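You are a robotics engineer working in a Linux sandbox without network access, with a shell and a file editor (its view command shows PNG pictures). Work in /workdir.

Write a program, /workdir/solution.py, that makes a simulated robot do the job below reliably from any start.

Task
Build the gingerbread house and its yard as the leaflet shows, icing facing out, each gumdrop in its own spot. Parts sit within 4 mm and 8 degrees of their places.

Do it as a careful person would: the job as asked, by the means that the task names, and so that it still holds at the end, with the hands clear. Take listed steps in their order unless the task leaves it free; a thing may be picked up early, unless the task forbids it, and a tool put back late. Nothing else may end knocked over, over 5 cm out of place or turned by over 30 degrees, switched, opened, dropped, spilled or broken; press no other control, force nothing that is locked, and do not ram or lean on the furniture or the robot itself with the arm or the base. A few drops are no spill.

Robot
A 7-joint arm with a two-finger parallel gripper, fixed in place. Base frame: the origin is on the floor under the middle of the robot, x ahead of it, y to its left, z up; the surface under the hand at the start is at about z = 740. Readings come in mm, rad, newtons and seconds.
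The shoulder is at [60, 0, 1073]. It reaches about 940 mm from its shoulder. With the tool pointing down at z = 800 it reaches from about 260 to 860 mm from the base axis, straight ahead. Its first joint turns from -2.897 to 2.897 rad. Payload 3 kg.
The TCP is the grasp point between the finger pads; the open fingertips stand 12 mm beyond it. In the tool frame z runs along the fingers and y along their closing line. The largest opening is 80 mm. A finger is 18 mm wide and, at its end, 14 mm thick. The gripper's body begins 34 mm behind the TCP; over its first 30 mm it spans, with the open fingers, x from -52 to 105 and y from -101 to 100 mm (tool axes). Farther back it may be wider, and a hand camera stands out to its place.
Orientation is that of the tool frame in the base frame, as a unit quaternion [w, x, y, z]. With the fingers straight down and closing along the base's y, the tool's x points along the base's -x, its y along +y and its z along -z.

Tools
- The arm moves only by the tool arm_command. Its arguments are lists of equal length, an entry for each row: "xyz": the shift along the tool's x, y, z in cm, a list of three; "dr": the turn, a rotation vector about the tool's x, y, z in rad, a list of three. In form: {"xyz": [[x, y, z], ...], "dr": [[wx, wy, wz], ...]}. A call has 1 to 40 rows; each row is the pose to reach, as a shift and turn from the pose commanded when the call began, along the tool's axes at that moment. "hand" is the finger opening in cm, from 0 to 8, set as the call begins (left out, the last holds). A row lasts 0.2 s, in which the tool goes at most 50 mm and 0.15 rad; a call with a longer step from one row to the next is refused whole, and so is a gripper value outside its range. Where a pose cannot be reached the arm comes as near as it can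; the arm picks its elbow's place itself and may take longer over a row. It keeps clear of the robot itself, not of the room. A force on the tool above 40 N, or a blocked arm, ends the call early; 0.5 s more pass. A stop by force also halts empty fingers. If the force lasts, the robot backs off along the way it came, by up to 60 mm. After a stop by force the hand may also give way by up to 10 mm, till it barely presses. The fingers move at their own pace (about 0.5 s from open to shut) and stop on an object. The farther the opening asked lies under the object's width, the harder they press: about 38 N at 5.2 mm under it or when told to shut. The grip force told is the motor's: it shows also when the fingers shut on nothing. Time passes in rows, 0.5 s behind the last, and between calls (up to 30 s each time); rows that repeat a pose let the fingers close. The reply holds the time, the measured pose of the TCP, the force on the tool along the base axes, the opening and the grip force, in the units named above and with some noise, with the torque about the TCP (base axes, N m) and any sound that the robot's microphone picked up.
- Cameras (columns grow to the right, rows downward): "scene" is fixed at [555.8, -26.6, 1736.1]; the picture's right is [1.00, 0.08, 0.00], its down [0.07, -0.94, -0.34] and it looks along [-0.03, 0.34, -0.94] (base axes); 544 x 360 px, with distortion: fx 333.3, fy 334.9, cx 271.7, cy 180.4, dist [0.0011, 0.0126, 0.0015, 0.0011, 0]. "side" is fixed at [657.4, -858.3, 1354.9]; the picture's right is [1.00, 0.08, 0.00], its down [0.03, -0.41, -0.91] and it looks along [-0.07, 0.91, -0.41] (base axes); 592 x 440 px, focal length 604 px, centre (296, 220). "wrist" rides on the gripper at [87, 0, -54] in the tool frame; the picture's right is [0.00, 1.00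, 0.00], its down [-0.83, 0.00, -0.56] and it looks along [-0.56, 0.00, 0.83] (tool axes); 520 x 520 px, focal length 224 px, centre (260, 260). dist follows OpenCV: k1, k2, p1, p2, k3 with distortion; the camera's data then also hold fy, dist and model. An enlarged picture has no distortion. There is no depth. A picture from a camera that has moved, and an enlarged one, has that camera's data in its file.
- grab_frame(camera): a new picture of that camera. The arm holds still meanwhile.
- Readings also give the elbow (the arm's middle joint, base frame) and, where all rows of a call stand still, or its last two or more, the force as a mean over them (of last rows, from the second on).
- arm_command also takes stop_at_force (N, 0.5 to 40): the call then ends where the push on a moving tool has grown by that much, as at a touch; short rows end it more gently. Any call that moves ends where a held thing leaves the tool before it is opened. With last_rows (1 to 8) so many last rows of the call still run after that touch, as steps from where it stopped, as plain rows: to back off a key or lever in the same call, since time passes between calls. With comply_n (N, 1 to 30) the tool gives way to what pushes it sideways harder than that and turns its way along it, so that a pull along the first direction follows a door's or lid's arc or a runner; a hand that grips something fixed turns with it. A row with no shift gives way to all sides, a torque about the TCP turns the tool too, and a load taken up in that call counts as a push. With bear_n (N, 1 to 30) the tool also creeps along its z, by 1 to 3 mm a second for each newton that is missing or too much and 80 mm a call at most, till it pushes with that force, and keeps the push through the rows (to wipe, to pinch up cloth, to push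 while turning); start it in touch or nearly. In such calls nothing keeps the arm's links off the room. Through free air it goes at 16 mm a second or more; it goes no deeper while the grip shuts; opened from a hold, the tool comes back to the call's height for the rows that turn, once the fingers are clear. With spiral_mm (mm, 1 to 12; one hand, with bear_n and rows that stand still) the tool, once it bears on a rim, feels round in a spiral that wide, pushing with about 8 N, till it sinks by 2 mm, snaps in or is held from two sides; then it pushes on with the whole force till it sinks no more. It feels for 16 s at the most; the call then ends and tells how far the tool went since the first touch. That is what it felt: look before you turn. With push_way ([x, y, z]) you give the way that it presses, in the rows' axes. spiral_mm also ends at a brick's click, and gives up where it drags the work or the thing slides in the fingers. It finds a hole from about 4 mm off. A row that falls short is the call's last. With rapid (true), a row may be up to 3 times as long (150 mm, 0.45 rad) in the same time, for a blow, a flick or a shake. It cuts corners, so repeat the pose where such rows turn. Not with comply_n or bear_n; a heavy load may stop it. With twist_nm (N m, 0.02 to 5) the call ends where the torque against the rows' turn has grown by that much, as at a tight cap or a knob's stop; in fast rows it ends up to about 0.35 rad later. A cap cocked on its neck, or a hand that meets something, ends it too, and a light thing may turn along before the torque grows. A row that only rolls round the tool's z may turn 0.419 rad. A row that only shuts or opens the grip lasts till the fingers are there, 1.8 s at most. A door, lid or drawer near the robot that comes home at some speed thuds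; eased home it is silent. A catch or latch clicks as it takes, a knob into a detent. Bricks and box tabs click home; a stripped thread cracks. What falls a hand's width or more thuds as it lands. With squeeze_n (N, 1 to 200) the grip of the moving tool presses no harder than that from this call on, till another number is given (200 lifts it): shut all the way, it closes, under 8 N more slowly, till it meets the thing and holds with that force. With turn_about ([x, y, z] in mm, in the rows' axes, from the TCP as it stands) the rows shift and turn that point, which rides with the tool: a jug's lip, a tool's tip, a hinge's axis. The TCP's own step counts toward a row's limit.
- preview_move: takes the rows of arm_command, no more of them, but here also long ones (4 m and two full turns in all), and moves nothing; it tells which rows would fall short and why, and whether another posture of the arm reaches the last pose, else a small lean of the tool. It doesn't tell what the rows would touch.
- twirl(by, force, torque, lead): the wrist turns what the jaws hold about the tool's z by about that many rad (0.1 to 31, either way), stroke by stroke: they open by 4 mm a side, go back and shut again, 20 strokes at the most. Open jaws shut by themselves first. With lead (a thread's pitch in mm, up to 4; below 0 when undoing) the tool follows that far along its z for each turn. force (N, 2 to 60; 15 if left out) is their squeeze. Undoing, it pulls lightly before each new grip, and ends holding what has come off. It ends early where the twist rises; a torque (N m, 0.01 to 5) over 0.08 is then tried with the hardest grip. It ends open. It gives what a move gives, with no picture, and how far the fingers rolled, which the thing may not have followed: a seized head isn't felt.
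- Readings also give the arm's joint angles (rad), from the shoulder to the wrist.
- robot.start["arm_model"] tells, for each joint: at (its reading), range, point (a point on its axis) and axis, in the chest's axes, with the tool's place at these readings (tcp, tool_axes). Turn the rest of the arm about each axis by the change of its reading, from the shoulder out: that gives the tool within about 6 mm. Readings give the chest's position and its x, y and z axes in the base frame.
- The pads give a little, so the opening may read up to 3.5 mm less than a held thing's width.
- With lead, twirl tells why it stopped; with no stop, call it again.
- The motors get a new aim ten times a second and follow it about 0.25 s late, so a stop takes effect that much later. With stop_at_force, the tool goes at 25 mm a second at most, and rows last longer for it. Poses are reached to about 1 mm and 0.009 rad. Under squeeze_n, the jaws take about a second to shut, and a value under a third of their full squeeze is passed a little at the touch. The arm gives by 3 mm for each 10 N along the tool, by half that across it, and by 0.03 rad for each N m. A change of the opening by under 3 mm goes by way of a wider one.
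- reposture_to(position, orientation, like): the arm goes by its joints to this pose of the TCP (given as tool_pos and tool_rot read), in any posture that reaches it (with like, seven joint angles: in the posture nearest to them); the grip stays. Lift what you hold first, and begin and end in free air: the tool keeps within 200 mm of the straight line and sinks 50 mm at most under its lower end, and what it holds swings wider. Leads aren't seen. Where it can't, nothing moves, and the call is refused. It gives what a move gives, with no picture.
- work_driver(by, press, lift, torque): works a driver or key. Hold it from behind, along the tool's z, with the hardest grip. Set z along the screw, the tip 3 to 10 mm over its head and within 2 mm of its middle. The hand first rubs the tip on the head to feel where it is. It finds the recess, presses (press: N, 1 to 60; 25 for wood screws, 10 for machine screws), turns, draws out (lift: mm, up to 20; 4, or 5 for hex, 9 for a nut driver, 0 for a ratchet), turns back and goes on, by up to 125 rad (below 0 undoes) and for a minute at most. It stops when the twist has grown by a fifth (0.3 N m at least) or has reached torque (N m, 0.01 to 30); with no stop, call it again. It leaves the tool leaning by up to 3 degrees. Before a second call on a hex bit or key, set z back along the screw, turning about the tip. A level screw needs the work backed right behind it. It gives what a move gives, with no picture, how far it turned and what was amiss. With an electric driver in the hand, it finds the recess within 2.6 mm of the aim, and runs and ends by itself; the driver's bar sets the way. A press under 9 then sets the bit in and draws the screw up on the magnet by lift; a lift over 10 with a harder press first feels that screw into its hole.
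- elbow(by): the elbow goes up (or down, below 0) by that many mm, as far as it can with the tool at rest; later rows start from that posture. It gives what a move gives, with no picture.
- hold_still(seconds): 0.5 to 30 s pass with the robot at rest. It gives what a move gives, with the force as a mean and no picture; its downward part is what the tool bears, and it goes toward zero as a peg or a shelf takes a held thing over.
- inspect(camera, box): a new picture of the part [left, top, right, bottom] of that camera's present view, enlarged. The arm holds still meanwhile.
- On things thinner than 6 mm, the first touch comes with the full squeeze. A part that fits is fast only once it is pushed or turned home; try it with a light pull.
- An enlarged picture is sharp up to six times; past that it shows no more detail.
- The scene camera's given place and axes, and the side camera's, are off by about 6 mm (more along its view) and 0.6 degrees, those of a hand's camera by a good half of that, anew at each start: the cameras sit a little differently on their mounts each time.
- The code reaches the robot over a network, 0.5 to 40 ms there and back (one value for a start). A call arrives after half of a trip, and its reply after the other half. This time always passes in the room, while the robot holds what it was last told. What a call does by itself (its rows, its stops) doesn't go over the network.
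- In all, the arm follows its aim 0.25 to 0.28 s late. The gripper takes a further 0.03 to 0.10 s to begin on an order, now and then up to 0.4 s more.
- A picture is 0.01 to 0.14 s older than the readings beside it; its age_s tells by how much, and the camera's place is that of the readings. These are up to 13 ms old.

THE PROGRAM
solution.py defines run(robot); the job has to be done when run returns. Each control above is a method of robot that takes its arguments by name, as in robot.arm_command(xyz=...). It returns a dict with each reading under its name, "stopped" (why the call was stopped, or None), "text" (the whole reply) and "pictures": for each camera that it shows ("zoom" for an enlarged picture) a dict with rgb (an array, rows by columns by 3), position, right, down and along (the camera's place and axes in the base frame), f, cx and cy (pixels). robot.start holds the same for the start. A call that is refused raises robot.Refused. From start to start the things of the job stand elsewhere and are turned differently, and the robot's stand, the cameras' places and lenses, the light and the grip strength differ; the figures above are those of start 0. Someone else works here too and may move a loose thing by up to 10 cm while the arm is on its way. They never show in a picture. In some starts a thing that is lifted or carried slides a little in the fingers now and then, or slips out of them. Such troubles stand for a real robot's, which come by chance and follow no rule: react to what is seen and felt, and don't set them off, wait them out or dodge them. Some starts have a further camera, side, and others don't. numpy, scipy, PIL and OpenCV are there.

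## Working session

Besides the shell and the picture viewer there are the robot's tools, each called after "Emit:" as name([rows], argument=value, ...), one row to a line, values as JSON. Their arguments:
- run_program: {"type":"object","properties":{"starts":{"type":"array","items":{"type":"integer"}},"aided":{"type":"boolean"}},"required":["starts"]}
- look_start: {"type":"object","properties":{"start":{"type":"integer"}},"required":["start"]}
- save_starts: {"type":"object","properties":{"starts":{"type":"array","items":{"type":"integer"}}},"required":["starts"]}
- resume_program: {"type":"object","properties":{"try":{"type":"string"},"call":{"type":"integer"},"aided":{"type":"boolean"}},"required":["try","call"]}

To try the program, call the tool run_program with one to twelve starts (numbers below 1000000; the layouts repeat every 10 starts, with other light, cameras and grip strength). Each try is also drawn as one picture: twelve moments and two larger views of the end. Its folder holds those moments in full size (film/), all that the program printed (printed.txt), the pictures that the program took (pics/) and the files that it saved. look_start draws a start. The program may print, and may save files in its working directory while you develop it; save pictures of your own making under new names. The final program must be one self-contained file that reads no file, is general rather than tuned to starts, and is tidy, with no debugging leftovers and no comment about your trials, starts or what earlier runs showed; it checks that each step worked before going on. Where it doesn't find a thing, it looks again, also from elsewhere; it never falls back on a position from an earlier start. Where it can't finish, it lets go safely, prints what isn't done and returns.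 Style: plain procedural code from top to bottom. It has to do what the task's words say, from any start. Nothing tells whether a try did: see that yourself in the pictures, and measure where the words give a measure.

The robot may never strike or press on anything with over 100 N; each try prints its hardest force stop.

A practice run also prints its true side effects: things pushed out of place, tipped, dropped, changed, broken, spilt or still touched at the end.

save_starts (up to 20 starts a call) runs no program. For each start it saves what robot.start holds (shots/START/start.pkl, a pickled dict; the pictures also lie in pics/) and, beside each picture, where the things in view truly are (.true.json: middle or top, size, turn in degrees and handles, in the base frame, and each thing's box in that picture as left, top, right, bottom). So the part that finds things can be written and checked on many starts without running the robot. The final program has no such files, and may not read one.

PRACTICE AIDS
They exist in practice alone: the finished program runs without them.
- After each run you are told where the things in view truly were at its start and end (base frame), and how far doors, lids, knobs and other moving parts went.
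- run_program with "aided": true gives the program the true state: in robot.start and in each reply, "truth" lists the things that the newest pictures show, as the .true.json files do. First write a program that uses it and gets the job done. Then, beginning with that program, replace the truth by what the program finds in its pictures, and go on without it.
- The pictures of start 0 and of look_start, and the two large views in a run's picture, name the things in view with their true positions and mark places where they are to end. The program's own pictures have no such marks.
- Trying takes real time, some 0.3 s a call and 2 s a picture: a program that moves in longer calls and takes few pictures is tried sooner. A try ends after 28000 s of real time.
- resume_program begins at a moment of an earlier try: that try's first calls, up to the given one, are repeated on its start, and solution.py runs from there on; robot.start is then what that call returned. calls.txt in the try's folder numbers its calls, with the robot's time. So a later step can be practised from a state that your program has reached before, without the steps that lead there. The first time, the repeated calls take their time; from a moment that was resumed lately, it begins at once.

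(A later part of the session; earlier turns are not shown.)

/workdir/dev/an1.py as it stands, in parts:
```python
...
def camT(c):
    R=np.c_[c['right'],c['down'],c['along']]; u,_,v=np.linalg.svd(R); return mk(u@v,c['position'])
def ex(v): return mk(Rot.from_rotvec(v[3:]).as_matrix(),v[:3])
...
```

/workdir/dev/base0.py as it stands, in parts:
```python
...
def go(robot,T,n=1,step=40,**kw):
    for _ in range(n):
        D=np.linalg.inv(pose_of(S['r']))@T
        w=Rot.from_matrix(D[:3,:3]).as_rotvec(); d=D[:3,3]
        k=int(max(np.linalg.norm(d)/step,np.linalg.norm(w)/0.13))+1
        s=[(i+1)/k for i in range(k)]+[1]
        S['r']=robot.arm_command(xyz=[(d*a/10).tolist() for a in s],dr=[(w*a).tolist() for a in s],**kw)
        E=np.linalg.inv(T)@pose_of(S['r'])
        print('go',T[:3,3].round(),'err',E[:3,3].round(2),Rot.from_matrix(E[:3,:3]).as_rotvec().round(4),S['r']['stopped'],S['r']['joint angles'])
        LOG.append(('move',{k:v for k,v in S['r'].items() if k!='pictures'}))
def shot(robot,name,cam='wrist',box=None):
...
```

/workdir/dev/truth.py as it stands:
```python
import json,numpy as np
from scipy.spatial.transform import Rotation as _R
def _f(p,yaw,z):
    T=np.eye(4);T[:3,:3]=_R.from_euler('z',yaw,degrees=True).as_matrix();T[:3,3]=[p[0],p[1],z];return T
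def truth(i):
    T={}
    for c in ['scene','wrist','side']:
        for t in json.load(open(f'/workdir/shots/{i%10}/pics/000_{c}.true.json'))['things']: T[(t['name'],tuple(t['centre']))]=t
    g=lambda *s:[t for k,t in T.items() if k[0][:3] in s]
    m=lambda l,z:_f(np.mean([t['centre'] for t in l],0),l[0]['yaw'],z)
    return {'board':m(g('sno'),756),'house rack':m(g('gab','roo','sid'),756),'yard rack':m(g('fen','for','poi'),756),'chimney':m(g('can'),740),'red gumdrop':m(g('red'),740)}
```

```bash
cd /workdir; mkdir -p src; cat > src/1_kit.py <<'E'
"""Build the gingerbread house and its yard.

The kit is described by the outlines of its parts.  Things are found by colour, then measured by fitting
their outlines to the edges in the hand camera's pictures.  Lengths are in mm, poses are 4 x 4 matrices.
"""
import itertools
from types import SimpleNamespace

import cv2
import numpy as np
from numpy.linalg import inv, norm
from scipy import ndimage
from scipy.optimize import least_squares
from scipy.spatial.transform import Rotation


# ---------------------------------------------------------------- poses

def frame(x=0, y=0, z=0, yaw=0, pitch=0, roll=0):
    """A pose from a place and from turns in degrees."""
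    pose = np.eye(4)
    pose[:3, :3] = Rotation.from_euler("ZYX", [yaw, pitch, roll], degrees=True).as_matrix()
    pose[:3, 3] = x, y, z
    return pose


def as_pose(step):
    """A pose from six numbers: a shift and a rotation vector."""
    pose = np.eye(4)
    pose[:3, :3] = Rotation.from_rotvec(step[3:]).as_matrix()
    pose[:3, 3] = step[:3]
    return pose


def as_step(pose):
    return np.r_[pose[:3, 3], Rotation.from_matrix(pose[:3, :3]).as_rotvec()]


def moved(pose, points):
    return np.asarray(points, float) @ pose[:3, :3].T + pose[:3, 3]


def raised(pose, height):
    return frame(z=height) @ pose


def unit(vectors):
    return vectors / (norm(vectors, axis=-1, keepdims=True) + 1e-12)


def apart(first, second):
    """The distance and the angle in degrees between two poses."""
    step = as_step(inv(first) @ second)
    return norm(step[:3]), np.degrees(norm(step[3:]))


# ---------------------------------------------------------------- shapes

CELL = 0.5      # grid of a shape's distance map
BORDER = 15     # how far that map reaches beyond the outline
BEVEL = 0.6     # radius of the parts' edges


def mirrored(half):
    return list(half) + [(-x, z) for x, z in reversed(half) if x > 0]


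def arc(x, y, radius, start, end, count):
    angles = np.radians(np.linspace(start, end, count))
    return [(round(x + radius * np.cos(a), 6), y + radius * np.sin(a)) for a in angles]


def rectangle(x, y, width, height):
    return [(x + a * width / 2, y + b * height / 2) for a, b in ((1, -1), (1, 1), (-1, 1), (-1, -1))]


def circle(x, y, diameter):
    return arc(x, y, diameter / 2, 0, 342, 20)


def rounded(width, height, radius):
    corners = rectangle(0, 0, width - 2 * radius, height - 2 * radius)
    return [p for k, (x, y) in enumerate(corners) for p in arc(x, y, radius, 90 * k - 90, 90 * k, 4)]


def spaced(start, end, spacing):
    count = max(1, int(round(norm(end - start) / spacing)))
    return start + (end - start) * ((np.arange(count) + 0.5) / count)[:, None]


def sides(outline):
    """Start, end, direction and outward normal of each side of an anticlockwise outline in x and z."""
    corners = np.insert(np.array(outline, float), 1, 0, axis=1)
    ends = np.roll(corners, -1, axis=0)
    ways = unit(ends - corners)
    return list(zip(corners, ends, ways, np.cross([0, 1, 0], ways)))


def solid(outline, thickness, turned, at):
    corners = np.array(outline, float)
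    low, high = corners.min(0), corners.max(0)
    inside = np.zeros(((high - low + 2 * BORDER) / CELL + 1).astype(int)[::-1], np.uint8)
    cv2.fillPoly(inside, [np.round((corners - low + BORDER) / CELL).astype(np.int32)], 1)
    field = ndimage.distance_transform_edt(1 - inside) - ndimage.distance_transform_edt(inside) + inside
    return SimpleNamespace(field=field.T * CELL, turned=turned, at=at, edges=None,
                           low=np.insert(low, 1, -thickness / 2), high=np.insert(high, 1, thickness / 2))


def slab(outline, thickness=7, at=np.eye(4), spacing=2.5, holes=()):
    """An outline in x and z with a thickness along y.  An edge sample is a point, a direction and two normals."""
    shape = solid(outline, thickness, False, at)
    back = np.array([0, 1.0, 0])
    rims, edges = sides(outline), []
    for k, (start, end, way, out) in enumerate(rims):
        for face in (back, -back):
            edges += [(p + face * thickness / 2, way, out, face) for p in spaced(start, end, spacing)]
        before = rims[k - 1][3]
        if before @ way < -0.4:
            across = back * (thickness / 2 - 1)
            edges += [(p, back, out, before) for p in spaced(start - across, start + across, spacing / 2)]
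    for hole in holes:
        for start, end, way, _ in sides(hole):
            edges += [(p - back * thickness / 2, way, -back, -back) for p in spaced(start, end, 3)]
    shape.edges = np.array(edges) @ at[:3, :3].T
    shape.edges[:, 0] += at[:3, 3]
    shape.points = shape.edges[:, 0]
    return shape


def lathed(profile):
    """A convex profile of radii and heights, turned about z."""
    shape = solid(mirrored(profile), 2 * max(r for r, _ in profile), True, np.eye(4))
    shape.points = np.array([(x, y, z) for r, z in profile for x, y in arc(0, 0, r, 0, 350, 36)])
    return shape


def plate(width, depth, radius, holes=()):
    """A board that lies on the table, with its origin in the middle of its top."""
    return slab(rounded(width, depth, radius), PLATE, frame(z=-PLATE / 2, roll=-90), 5, holes)


def tabbed(half_tab, half_outline):
    return slab(mirrored([(half_tab - 1.2, -TAB), (half_tab, 1.2 - TAB), (half_tab, 0)] + half_outline))


def distance(shape, points):
    """The signed distance from a shape to points given in the axes of its outline."""
    x, y, z = np.moveaxis(points, -1, 0)
    flat = np.stack([np.hypot(x, y) if shape.turned else x, z], -1)
    cells = (flat - shape.low[::2] + BORDER) / CELL
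    kept = np.clip(cells, 0, np.array(shape.field.shape) - 1)
    index = np.round(kept).astype(int)
    beside = shape.field[index[..., 0], index[..., 1]] + norm(cells - kept, axis=-1) * CELL
    if shape.turned:
        return beside
    before = abs(y) - shape.high[1]
    return np.where((beside > 0) & (before > 0), np.hypot(beside, before), np.maximum(beside, before))


def gap(these, those):
    """The least distance between two lists of shapes with their poses, up to BORDER."""
    least = BORDER
    for first, second in ((these, those), (those, these)):
        points = np.vstack([moved(pose, shape.points) for shape, pose in first])
        for shape, pose in second:
            local = moved(inv(pose @ shape.at), points)
            near = ((local > shape.low - BORDER) & (local < shape.high + BORDER)).all(1)
            least = distance(shape, local[near]).min(initial=least)
    return least


def hidden(points, eye, solids):
    """Which points lie behind one of the solids as seen from the eye."""
    covered = np.zeros(len(points), bool)
    for shape, pose in solids:
        inward = inv(pose @ shape.at)
        start = moved(inward, points)
        ray = moved(inward, eye) - start + 1e-9
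        crossings = np.sort([(shape.low - start) / ray, (shape.high - start) / ray], axis=0)
        enter, leave = crossings[0].max(1).clip(0), crossings[1].min(1).clip(max=1)
        hit = (enter < leave) & ~covered
        if hit.any():
            along = np.linspace(enter[hit], leave[hit], 30)[..., None]
            covered[hit] = distance(shape, start[hit] + along * ray[hit]).min(0) < -0.6
    return covered


# ---------------------------------------------------------------- the kit and the leaflet's plan
# A part stands upright along its z with its icing toward -y.  Its origin is at the shoulder over its tab,
# or at its foot if it has no tab.

PLATE = 16
TAB = 9.6
RIDGE = 104
ROOF = 81
HOUSE = frame(-30, 35)
SPOTS = {"purple": 75, "green": 34, "yellow": -7, "red": -48}

HOLES = ([rectangle(-30, y, 60.4, 7.4) for y in (80, -10)] + [rectangle(x, 35, 7.4, 52.4) for x in (-74.5, 14.5)]
         + [rectangle(x, -86, 40.4, 7.4) for x in (-85, 25)] + [circle(x, -47, 10.5) for x in (-61, 1)]
         + [rectangle(-30, -20.5, 20.4, 7.4), rectangle(88, 0, 36.4, 7.4)]
         + [circle(-118, y, 21) for y in SPOTS.values()])

SHAPES = {
    "board": plate(270, 200, 9, HOLES),
    "house rack": plate(150, 270, 5),
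    "yard rack": plate(176, 170, 5),
    "leaflet": slab(rectangle(0, 150, 420, 297), 6, frame(roll=-30) @ frame(y=3), 8),
    "gable": tabbed(30, [(48, 0), (48, 34), (55.5, 34), (68.6, 47.3), (63.6, 52.3), (57.6, 46.4), (0, RIDGE)]),
    "wall": tabbed(26, [(41, 0), (41, 54)]),
    "door": tabbed(10, [(15, 0)] + arc(0, 28, 15, 0, 90, 9)),
    "fence": tabbed(20, [(30, 0), (30, 23), (22.5, 30), (15, 23), (7.5, 30), (0, 23)]),
    "forked tree": tabbed(18, [(30, 0), (15, 36), (24, 36), (10, 64), (5.5, 64), (4, 62.5), (4, 36)]),
    "pointed tree": slab(mirrored([(4, 36), (4, 1.5), (5.5, 0), (30, 0), (15, 36), (24, 36), (10, 64), (15, 64),
                                   (0, 89)])),
    "roof": slab(rectangle(0, ROOF / 2, 118, ROOF)),
    "chimney": slab(mirrored([(0, 13), (13, 0), (16, 0), (16, 41)]), 22),
    "stick": lathed([(3.8, -10)] + [(5, z) for z in np.linspace(-8.8, 48.8, 12)] + [(3.8, 50)]),
    "gumdrop": lathed([(9, 0), (10, 1), (9.7, 5), (9.3, 9), (8.6, 13), (7.4, 16.3), (5.5, 19), (2.8, 20.6), (0.3, 21)]),
}


def roof_place(yaw):
    return HOUSE @ frame(z=RIDGE, yaw=yaw, roll=-45) @ frame(z=-ROOF - 0.4)


# name: kind, the rack that holds it, its place in that rack, its place on the board
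PARTS = {
    "back gable": ("gable", "house rack", frame(0, 115), HOUSE @ frame(0, 45, yaw=180)),
    "front gable": ("gable", "house rack", frame(0, 69), HOUSE @ frame(0, -45)),
    "left wall": ("wall", "house rack", frame(0, -115), HOUSE @ frame(-44.5, yaw=-90)),
    "right wall": ("wall", "house rack", frame(0, -69), HOUSE @ frame(44.5, yaw=90)),
    "door": ("door", "yard rack", frame(-50, 0), HOUSE @ frame(0, -55.5)),
    **{f"{colour} gumdrop": ("gumdrop", None, None, frame(-118, y, -5)) for colour, y in SPOTS.items()},
    "left roof": ("roof", "house rack", frame(0, 23, -10), roof_place(-90)),
    "right roof": ("roof", "house rack", frame(0, -23, -10), roof_place(90)),
    "chimney": ("chimney", None, None, HOUSE @ frame(z=101)),
    "forked tree": ("forked tree", "yard rack", frame(-45, 60), frame(88, 0)),
    "pointed tree": ("pointed tree", "yard rack", frame(45, 60, -10), frame(88, 0, yaw=-90)),
    "left stick": ("stick", "yard rack", frame(5, 0), frame(-61, -47)),
    "right stick": ("stick", "yard rack", frame(55, 0), frame(1, -47)),
    "left fence": ("fence", "yard rack", frame(-45, -60), frame(-85, -86)),
    "right fence": ("fence", "yard rack", frame(45, -60), frame(25, -86)),
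}

# The hand, in the tool's axes.
FINGER = slab([(0, 12), (0, -6), (9, -6), (18, -22), (12, -23), (12, -34), (27, -34), (27, -23), (14.3, -5),
               (14.3, 12)], 20, frame(yaw=90))
PALM = slab(mirrored([(32, -100), (21, -42), (18, -34)]), 202, spacing=5)
FITTINGS = [slab(rectangle(-41, -67, 22, 35), 32),
            slab([(84, -79), (105, -66), (90, -48), (70, -62), (74, -69), (25, -87), (25, -96)], 24),
            lathed([(55, z) for z in range(-270, -99, 17)])]
E
cat > src/2_see.py <<'E'


# ---------------------------------------------------------------- where things are believed to be

def shape_of(name):
    return SHAPES[PARTS[name][0] if name in PARTS else name]


def pose_of(cell, name):
    """cell.things holds, for each known thing, what carries it and its pose on that."""
    if name == "hand":
        return cell.tool
    carrier, pose = cell.things[name]
    return pose if carrier is None else pose_of(cell, carrier) @ pose


def carried_by(cell, carrier):
    return [name for name, (holder, _) in cell.things.items() if holder == carrier]


def solids_but(cell, names):
    return [(shape_of(name), pose_of(cell, name)) for name in cell.things if name not in names]


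def fingers(tool, opening):
    return [(FINGER, tool @ frame(yaw=yaw) @ frame(y=opening / 2)) for yaw in (0, 180)]


def whole_hand(tool, opening):
    return fingers(tool, opening) + [(shape, tool) for shape in [PALM] + FITTINGS]


# ---------------------------------------------------------------- pictures

def camera_pose(picture):
    axes = Rotation.from_matrix(np.c_[picture["right"], picture["down"], picture["along"]])
    return as_pose(np.r_[picture["position"], axes.as_rotvec()])


def make_view(picture, pose, hand=()):
    smooth = cv2.GaussianBlur(np.asarray(picture["rgb"], np.float32), (0, 0), 0.8)
    slopes = [cv2.Sobel(smooth, -1, dx, 1 - dx, scale=1 / 8) for dx in (1, 0)]
    return SimpleNamespace(rgb=smooth, slopes=slopes, pose=pose, hand=list(hand), focal=picture["f"],
                           centre=np.array([picture["cx"], picture["cy"]]) - 0.5)


def project(view, points):
    local = moved(inv(view.pose), points)
    return local[..., :2] / np.maximum(local[..., 2:], 1e-3) * view.focal + view.centre


def sample(image, pixels, outside=0):
    pixels = np.clip(pixels, -9, 9999).astype(np.float32)
    return cv2.remap(image, pixels, None, cv2.INTER_LINEAR, borderValue=outside)


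def look(cell, points=None):
    """A picture from the hand camera, enlarged round the given points."""
    pose, lens = cell.tool @ cell.mount, cell.robot.start["pictures"]["wrist"]
    size = min(np.shape(lens["rgb"])[:2])
    middle, half = np.full(2, size / 2), size / 2
    if points is not None:
        wide = SimpleNamespace(pose=pose, focal=lens["f"], centre=np.array([lens["cx"], lens["cy"]]))
        pixels = project(wide, points).clip(0, size)
        half = np.clip(np.ptp(pixels, axis=0).max() / 2 + 25, size / 8, half)
        middle = np.clip((pixels.min(0) + pixels.max(0)) / 2, half, size - half)
    reply = cell.robot.inspect(camera="wrist", box=np.r_[middle - half, middle + half].clip(0, size).tolist())
    hand = fingers(cell.tool @ frame(1, 0, 1), cell.reply["width"] - 1) + [(PALM, cell.tool @ frame(2, 0, 2))]
    return make_view(reply["pictures"]["zoom"], pose, hand)


def overview(cell):
    """An undistorted picture from the fixed camera over the table."""
    rows, columns = np.shape(cell.robot.start["pictures"]["scene"]["rgb"])[:2]
    picture = cell.robot.inspect(camera="scene", box=[0, 0, columns, rows])["pictures"]["zoom"]
    return make_view(picture, camera_pose(picture))


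# ---------------------------------------------------------------- finding things by colour
# A colour is log(red / green) and log(blue / green), less the table's: a stretch from pale to deep, and a spread.

COLOURS = {
    "table": ((0, 0.02), (0.07, 0), 0.07),
    "snow": ((0.16, 0.17), (0.22, 0.11), 0.06),
    "cream": ((0.19, 0.09), (0.28, -0.02), 0.06),
    "wood": ((0.31, -0.1), (0.42, -0.24), 0.08),
    "brown": ((0.6, -0.2), (1.1, -0.6), 0.16),
    "fir": ((-0.15, -0.4), (-0.45, -0.65), 0.14),
    "red": ((0.85, 0.05), (1.9, 0.1), 0.22),
    "green": ((-0.5, -0.4), (-1.3, -1.1), 0.2),
    "yellow": ((0.34, -0.8), (0.5, -2.4), 0.22),
    "purple": ((0.45, 0.55), (0.95, 1.25), 0.2),
}


def grid(xs, ys, z):
    return np.array([(x, y, z) for x in xs for y in ys], float)


def ring(width, depth, z, spacing=40):
    corners = np.array([(x, y, z) for x, y in rectangle(0, 0, width, depth)])
    return np.vstack([spaced(a, b, spacing) for a, b in zip(corners, np.roll(corners, 1, axis=0))])


def on_leaflet(xs, ups):
    return moved(frame(roll=60), grid(xs, ups, 0))


# name: search grid, turns to try, and points of the thing with the colour that they show and their weight
PATTERNS = {
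    "board": (6, range(0, 180, 5), [("snow", ring(254, 184, 0), 0.4), ("table", ring(300, 230, -8), 0.4),
                                    ("snow", grid((-50, 0, 50), (-30, 30), 0), 0.2)]),
    "house rack": (6, range(0, 180, 5), [("wood", ring(136, 256, 0), 0.35), ("table", ring(174, 294, -8), 0.35),
                                         ("brown", grid((-30, 30), range(-115, 116, 46), 35), 0.3)]),
    "yard rack": (6, range(0, 360, 6), [("wood", ring(162, 156, 0), 0.45), ("table", ring(200, 194, -8), 0.4),
                                        ("fir", grid((-55, -35, 35, 55), (60,), 25), 0.15)]),
    "leaflet": (8, range(0, 360, 4), [("snow", on_leaflet(range(-200, 201, 50), (8,)), 0.4),
                                      ("snow", on_leaflet((-202, -100, 0, 100, 202), (95, 180)), 0.3),
                                      ("table", grid(range(-200, 201, 80), (-16,), 0), 0.2),
                                      ("table", on_leaflet((-226, 226), (8,)), 0.1)]),
    "chimney": (3, range(0, 180, 15), [("cream", grid((-11, 0, 11), (-6, 6), 41), 0.7),
                                       ("cream", ring(46, 36, 41, 14), -0.7), ("table", ring(90, 90, 20, 30), 0.3)]),
    **{f"{colour} gumdrop": (3, (0,), [(colour, grid((-4, 0, 4), (-4, 0, 4), 10), 0.7),
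                                       (colour, ring(36, 36, 10, 12), -0.7), ("table", ring(44, 44, 10, 14), 0.3)])
       for colour in SPOTS},
}


def likeness(view, colour):
    """How well each pixel matches a colour, from 0 to 1.  The table is the greenest large area in view."""
    logs = np.log(view.rgb + 4)
    tint = logs[..., ::2] - logs[..., 1:2]
    lit = cv2.blur(tint, (5, 5))[view.rgb[..., 1] >= np.percentile(view.rgb[..., 1], 25)]
    greenness = -lit @ [0.62, 0.38]
    pale, deep, spread = COLOURS[colour]
    tint = tint - np.median(lit[greenness >= np.percentile(greenness, 80)], axis=0) - pale
    stretch = np.subtract(deep, pale)
    off = tint - np.clip(tint @ stretch / (stretch @ stretch), 0, 1)[..., None] * stretch
    return (1 / (1 + (norm(off, axis=-1) / spread) ** 4)).astype(np.float32)


def guesses(view, name, level, count=3):
    """The poses at which a thing's colours match a view best, each with its score."""
    step, turns, pattern = PATTERNS[name]
    xs, ys = np.arange(-500, 1250, step), np.arange(-1150, 1150, step)
    floor = np.stack(np.meshgrid(xs, ys, [level], indexing="ij"), -1)[:, :, 0]
    pad = int(max(norm(points[:, :2], axis=1).max() for _, points, _ in pattern) / step) + 2
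    layers = []
    for colour, points, weight in pattern:
        match = likeness(view, colour)
        for height in np.unique(points[:, 2]):
            layer = sample(match, project(view, floor + [0, 0, height]), 0.2) * (weight / len(points))
            layers.append((np.pad(layer, pad), points[points[:, 2] == height]))
    best, best_turn = np.zeros(floor.shape[:2], np.float32), np.zeros(floor.shape[:2])
    for turn in turns:
        score = np.zeros_like(best)
        for layer, points in layers:
            for i, j, _ in np.round(moved(frame(yaw=turn), points) / step).astype(int) + pad:
                score += layer[i:i + len(xs), j:j + len(ys)]
        best_turn[score > best] = turn
        best = np.maximum(best, score)
    found = []
    for _ in range(count):
        peak = np.unravel_index(best.argmax(), best.shape)
        found.append((best[peak], frame(*floor[peak], yaw=best_turn[peak])))
        best[norm(floor - floor[peak], axis=-1) < 10 * step] = 0
    return found


# ---------------------------------------------------------------- measuring things by their edges

def slab_edges(shape, eye):
    """Points, directions and weights of the edges that face the eye.  Creases count less than silhouettes."""
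    point, way, first, second = np.moveaxis(shape.edges, 1, 0)
    sight = unit(eye - point)
    facing = np.stack([(first * sight).sum(1), (second * sight).sum(1)])
    cosine = (first * second).sum(1, keepdims=True)
    crease = (facing.min(0) > 0.03) & (cosine[:, 0] < 0.99)
    grazed = unit(np.cross(way, sight))
    grazed *= np.sign((grazed * (first + second)).sum(1, keepdims=True))
    out = np.where((facing.min(0) > 0.03)[:, None], unit(first + second), grazed)
    point = point + BEVEL * (out - (first + second) / (1 + cosine))
    seen = facing.max(0) > 0.03
    return point[seen], way[seen], np.where(crease, 0.3, 1)[seen]


def lathed_edges(shape, eye):
    """Points, directions and weights along the silhouette of a turned shape."""
    ahead = unit(shape.points.mean(0) - eye)
    rays = shape.points - eye
    flat = rays @ np.linalg.svd(ahead[None])[2][1:].T / (rays @ ahead)[:, None]
    hull = cv2.convexHull((1000 * flat).astype(np.float32), returnPoints=False).ravel()
    hull = np.r_[hull, hull[0]]
    length = np.r_[0, np.cumsum(norm(np.diff(flat[hull], axis=0), axis=1))]
    stations = np.linspace(0, length[-1], 60, endpoint=False)
    point = np.stack([np.interp(stations, length, axis) for axis in shape.points[hull].T], -1)
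    return point, unit(np.roll(point, 1, axis=0) - np.roll(point, -1, axis=0)), np.ones(len(point))


def edge_profiles(view, members, pose, others, span):
    """For each edge sample in sight: how strong an edge the picture has across it, pixel by pixel, how many
    pixels it moves with each of the pose's six freedoms, and its weight.  span is how far the pose may be off."""
    eye, found = view.pose[:3, 3], []
    for shape, at in members:
        point, way, weight = (lathed_edges if shape.turned else slab_edges)(shape, moved(inv(pose @ at), eye))
        found.append((moved(at, point), way @ at[:3, :3].T, weight))
    local, way, weight = (np.concatenate(column) for column in zip(*found))
    pixel = project(view, moved(pose, local))
    seen = ((pixel > 3) & (pixel < np.array(view.rgb.shape[1::-1]) - 4)).all(1)
    seen[seen] = ~hidden(moved(pose, local[seen]), eye, view.hand + others + [(s, pose @ at) for s, at in members])
    if not seen.any():
        return None
    local, way, weight, pixel = local[seen], way[seen], weight[seen], pixel[seen]
    along = unit(project(view, moved(pose, local + 0.1 * way)) - pixel)
    across = along[:, ::-1] * [-1, 1]
    rates = np.stack([((project(view, moved(pose @ as_pose(step), local)) - pixel) * across).sum(1) / 1e-4
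                      for step in 1e-4 * np.eye(6)], -1)
    reach = int(min(norm(rates * span, axis=1).max() * 1.5, 150)) + 6
    line = pixel[:, None] + np.arange(-reach, reach + 1)[:, None] * across[:, None]
    slope = np.stack([sample(image, line) for image in view.slopes], -1)
    strength = (norm(np.einsum("nscd,nd->nsc", slope, across), axis=-1)
                - 0.7 * norm(np.einsum("nscd,nd->nsc", slope, along), axis=-1)).clip(0)
    brightness = sample(view.rgb, line[:, reach - 3:reach + 4]).mean((1, 2))
    return strength / (1.5 + 0.04 * brightness)[:, None], rates, weight


def best_shift(profiles, span):
    """The step within the span, on a grid, that lays the most samples on edges."""
    steps = np.array(list(itertools.product(*[np.linspace(-s, s, 13) if s else [0] for s in span])))
    score = 0
    for strength, rates, weight in profiles:
        blur = np.median(norm(rates * span, axis=1)) / 12 + 0.5
        offsets = np.arange(-int(3 * blur), int(3 * blur) + 1)
        response = ndimage.grey_dilation(strength / (1 + strength), structure=-0.1 * (offsets[None] / blur) ** 2)
        index = np.round(steps @ rates.T + strength.shape[1] // 2).astype(int).clip(0, strength.shape[1] - 1)
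        score = score + response[np.arange(len(weight)), index] @ weight
    return steps[np.argmax(score - 0.3 * norm(steps / (span + 1e-9), axis=1))]


def nearest_edges(strength, window):
    """The offset in pixels and the clearness, from 0 to 1, of the best edge near the middle of each profile."""
    left, middle, right = strength[:, :-2], strength[:, 1:-1], strength[:, 2:]
    offsets = np.arange(middle.shape[1]) - middle.shape[1] // 2
    clear = middle / (1 + middle) * ((middle > left) & (middle >= right))
    chosen = np.arange(len(middle)), np.argmax(clear ** 2 * np.exp(-0.5 * (offsets / window) ** 2), axis=1)
    fraction = 0.5 * (right - left)[chosen] / np.maximum((2 * middle - left - right)[chosen], 1e-6)
    return offsets[chosen[1]] + fraction.clip(-0.5, 0.5), clear[chosen]


def freedoms(x=0, y=0, z=0, roll=0, pitch=0, yaw=0):
    return np.r_[x, y, z, np.radians([roll, pitch, yaw])]


def fit(views, members, pose, others, span, play=None):
    """Fit a rigid group of shapes to views.  The pose is searched within span, then refined within play.
    Returns the pose and the share of the edges in sight that were found."""
    play = span if play is None else play
    searching, rounds, share = span.any(), 3, 0
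    while rounds:
        profiles = [edge_profiles(view, members, pose, others, span * searching) for view in views]
        profiles = [profile for profile in profiles if profile]
        if sum(len(weight) for _, _, weight in profiles) < 12:
            return pose, 0
        rates, weight = (np.concatenate([profile[k] for profile in profiles]) for k in (1, 2))
        if searching:
            pose = pose @ as_pose(best_shift(profiles, span))
            span = span / 3
            searching = np.median(norm(rates * span, axis=1)) > 2
            continue
        offset, clear = np.concatenate([nearest_edges(profile[0], rounds) for profile in profiles], axis=1)
        slopes, step = rates * play, np.zeros(6)
        for scale in (rounds, 1, 0.7, 0.5, 0.5):
            trust = weight * clear ** 2 / (1 + ((offset - slopes @ step) / scale) ** 2)
            step = np.linalg.solve(slopes.T * trust @ slopes + np.eye(6), slopes.T * trust @ offset)
        pose = pose @ as_pose(step * play)
        near = np.maximum(1, 0.4 * norm(rates[:, :3], axis=1))
        share = np.average((abs(offset - slopes @ step) < near) & (clear > 0.4), weights=weight)
        rounds -= 1
    return pose, share
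E
cat > dev/off.py <<'E'
import glob,pickle,time,sys
for f in sorted(glob.glob('/workdir/src/*.py')): exec(open(f).read())
exec(open('/workdir/dev/truth.py').read())
np.set_printoptions(suppress=True,precision=2,linewidth=170)
def D(a,b):
    s=as_step(inv(a)@b); return np.r_[s[:3],np.degrees(s[3:])].round(2)
def overlay(view,members,pose,others=(),im=None,k=1):
    if im is None: im=cv2.resize((255*(view.rgb/255)**.7).astype(np.uint8),None,fx=k,fy=k)
    eye=view.pose[:3,3]
    for s,at in members:
        p,w,wt=(lathed_edges if s.turned else slab_edges)(s,moved(inv(pose@at),eye))
        P=moved(pose@at,p);h=hidden(P,eye,view.hand+list(others)+[(s,pose@a) for s,a in members])
        for u,x in zip(project(view,P[~h]),wt[~h]):
            u=np.round((u+.5)*k-.5).astype(int)
            if 0<=u[0]<im.shape[1] and 0<=u[1]<im.shape[0]: im[u[1],u[0]]=(0,255,255) if x==1 else (255,255,0)
    return im
def group(n): return [(shape_of(n),np.eye(4))]+[(SHAPES[p[0]],p[2]) for p in PARTS.values() if p[1]==n]
def sheet(ims,cols,out='/workdir/v/m.png',s=1):
    h=max(i.shape[0] for i in ims);w=max(i.shape[1] for i in ims)
    M=np.zeros((h*-(-len(ims)//cols),w*cols,3),np.uint8)
    for k,i in enumerate(ims): M[k//cols*h:k//cols*h+i.shape[0],k%cols*w:k%cols*w+i.shape[1]]=i
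    if s!=1: M=cv2.resize(M,None,fx=s,fy=s,interpolation=cv2.INTER_AREA)
    cv2.imwrite(out,M[...,::-1])
E
cat > /tmp/b.py <<'E'
exec(open('dev/off.py').read())
R={};strips=[]
for i in range(20):
    s=pickle.load(open(f'shots/{i}/start.pkl','rb'));t=truth(i)
    for cn in ('scene','wrist'):
        c=s['pictures'][cn];v=make_view(c,camera_pose(c))
        for n in t:
            t0=time.time();g=guesses(v,n,t[n][2,3]);dt=time.time()-t0
            d=D(t[n],g[0][1]);per={'yard rack':360,'red gumdrop':1}.get(n,180);a=(d[5]+per/2)%per-per/2
            ok=norm(d[:2])<35 and abs(a)<16
            R.setdefault((n,cn),[]).append(('%d/%d'%(g[0][0]*100,g[1][0]*100))+('' if ok else '!' if norm(d[:2])>35 else '~'))
    if i<10:
        c=s['pictures']['side'];v=make_view(c,camera_pose(c));c=s['pictures']['scene'];v0=make_view(c,camera_pose(c))
        g=guesses(v0,'leaflet',740);p0,q0=fit([v0],group('leaflet'),g[0][1],[],freedoms(25,25,yaw=6))
        p,q=fit([v],group('leaflet'),p0,[],freedoms(40,40,yaw=4),freedoms(30,30,10,2,2,4))
        print(i,round(g[0][0],2),round(g[1][0],2),round(q0,2),round(q,2),D(p0,t['board']),D(p0,t['yard rack'])[:2],D(p0,t['house rack'])[:2],D(p0,frame(60))[:2])
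        P=moved(p@frame(roll=60),np.stack(np.meshgrid(np.arange(-215,215.),np.arange(305,-5.,-1),[0]),-1)[:,:,0]);strips.append((sample(v.rgb,project(v,P))*1.3).clip(0,255).astype(np.uint8))
for k in R: print(k,' '.join(R[k]))
sheet(strips,5,s=.7)
E
time python3 /tmp/b.py | tr -s ' '
```

```text
0 0.97 0.8 0.83 0.95 [ 144.33 -309.71 16. 0. 0. 4.14] [ 382.56 -145.9 ] [-123.66 -267.19] [ 34.59 -830.94]
1 0.99 0.8 0.8 0.91 [ -73.39 -305.27 16. 0. 0. 97.44] [ 174.12 -240.54] [-315.84 -200.5 ] [-299.1 -744.09]
2 0.95 0.78 0.67 0.78 [ 7.68 -292.38 16. 0. 0. -70.26] [ 279.21 -216.2 ] [-246.35 -227.58] [-183.68 -850.83]
3 0.93 0.78 1.0 0.83 [ 93.13 -210.55 16. 0. 0. 7.61] [ 337.71 -146.84] [-199.65 -211.58] [-102.68 -667.59]
4 0.92 0.84 0.95 0.94 [ 11.13 -212.59 16. 0. 0. 99.41] [ 260.75 -333.08] [-264.85 -245.7 ] [-181.94 -682.13]
5 0.92 0.81 0.94 0.9 [ -30.33 -208.26 16. 0. 0. -0.91] [ 243.43 -166.65] [-285.15 -194.98] [-163.21 -705.56]
6 0.78 0.75 0.21 0.14 [ 133.45 54.84 16. -0. -0. -163.91] [ 210.35 -232.59] [143.61 290.87] [-343.12 67.37]
7 0.99 0.8 0.93 0.94 [ 48.71 -192.21 16. 0. 0. 5.12] [ 341.06 -172.25] [-205.51 -250.16] [-103.38 -763.35]
8 0.89 0.74 0.93 0.83 [ 34.08 -179.25 16. 0. 0. 93.22] [ 269.11 -318.35] [-193.94 -304.13] [-260.72 -753.39]
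9 0.87 0.75 0.82 0.95 [ 185.82 -274.1 16. -0. -0. -160.31] [ 473.07 -112.9 ] [ -86.85 -253.66] [ 100.46 -792.16]
('board', 'scene') 94/72 93/78 95/76 76/67 88/75 91/70 81/71 71/70! 63/63! 89/75 93/73 96/76 93/77 94/72 97/75 98/73 94/75 80/73 87/73 76/73
('house rack', 'scene') 63/59 69/55 62/55 62/50! 62/58 50/46! 82/58 73/59 84/57 81/56 83/66 71/56 82/59 64/51 68/61 83/60 81/58 48/48! 57/53! 73/62
('yard rack', 'scene') 88/61 87/61 90/59 86/57 85/60 89/57 89/62 85/59 89/59 90/61 86/60 87/60 88/61 87/61 91/61 90/58 87/64 88/60 78/59 85/62
('chimney', 'scene') 92/67 89/63 92/66 98/62 64/64! 96/63 91/64 62/60 88/63 85/63 97/63 90/64~ 92/68 97/62 76/61~ 93/64 90/63 79/60~ 90/63~ 88/67
('red gumdrop', 'scene') 91/30 97/55 91/32 97/54 97/49 99/30 99/30 98/39 97/46 96/54 96/58 98/65 93/47 93/63 97/30 95/59 98/51 98/38 97/56 73/45
('board', 'wrist') 95/73 97/71 93/73 93/70 97/73 88/70 89/71 95/73 80/76 96/75 87/69 88/65 71/69 96/71 91/71 73/73! 74/71 95/74 88/73 99/75
('house rack', 'wrist') 65/60 60/53 62/55 45/44! 50/49! 55/47! 67/58 48/48! 50/49! 60/48 69/60 66/56 61/55 54/51 63/62 49/48! 47/47! 50/50! 50/50! 48/47!
('yard rack', 'wrist') 68/56 73/55 54/52~ 63/49 81/58 73/52 68/58 67/55 83/58 70/54 64/55 69/53 68/55 61/48~ 59/53~ 72/56 80/59 77/56 84/55 74/55
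('chimney', 'wrist') 90/70 83/70~ 89/63 88/54 82/68 92/63 97/70~ 97/69 91/67 78/76~ 60/58! 66/60! 68/65! 91/63 76/62 97/71 91/67 97/67 92/60~ 93/67
('red gumdrop', 'wrist') 95/65 86/65 86/72 97/64 95/65 89/60 86/69 92/51 95/58 94/61 67/61! 86/78 71/68! 96/65 83/73 64/61! 88/53 91/60 93/45 98/56
real	0m32.933s
user	0m31.960s
sys	0m2.539s
```

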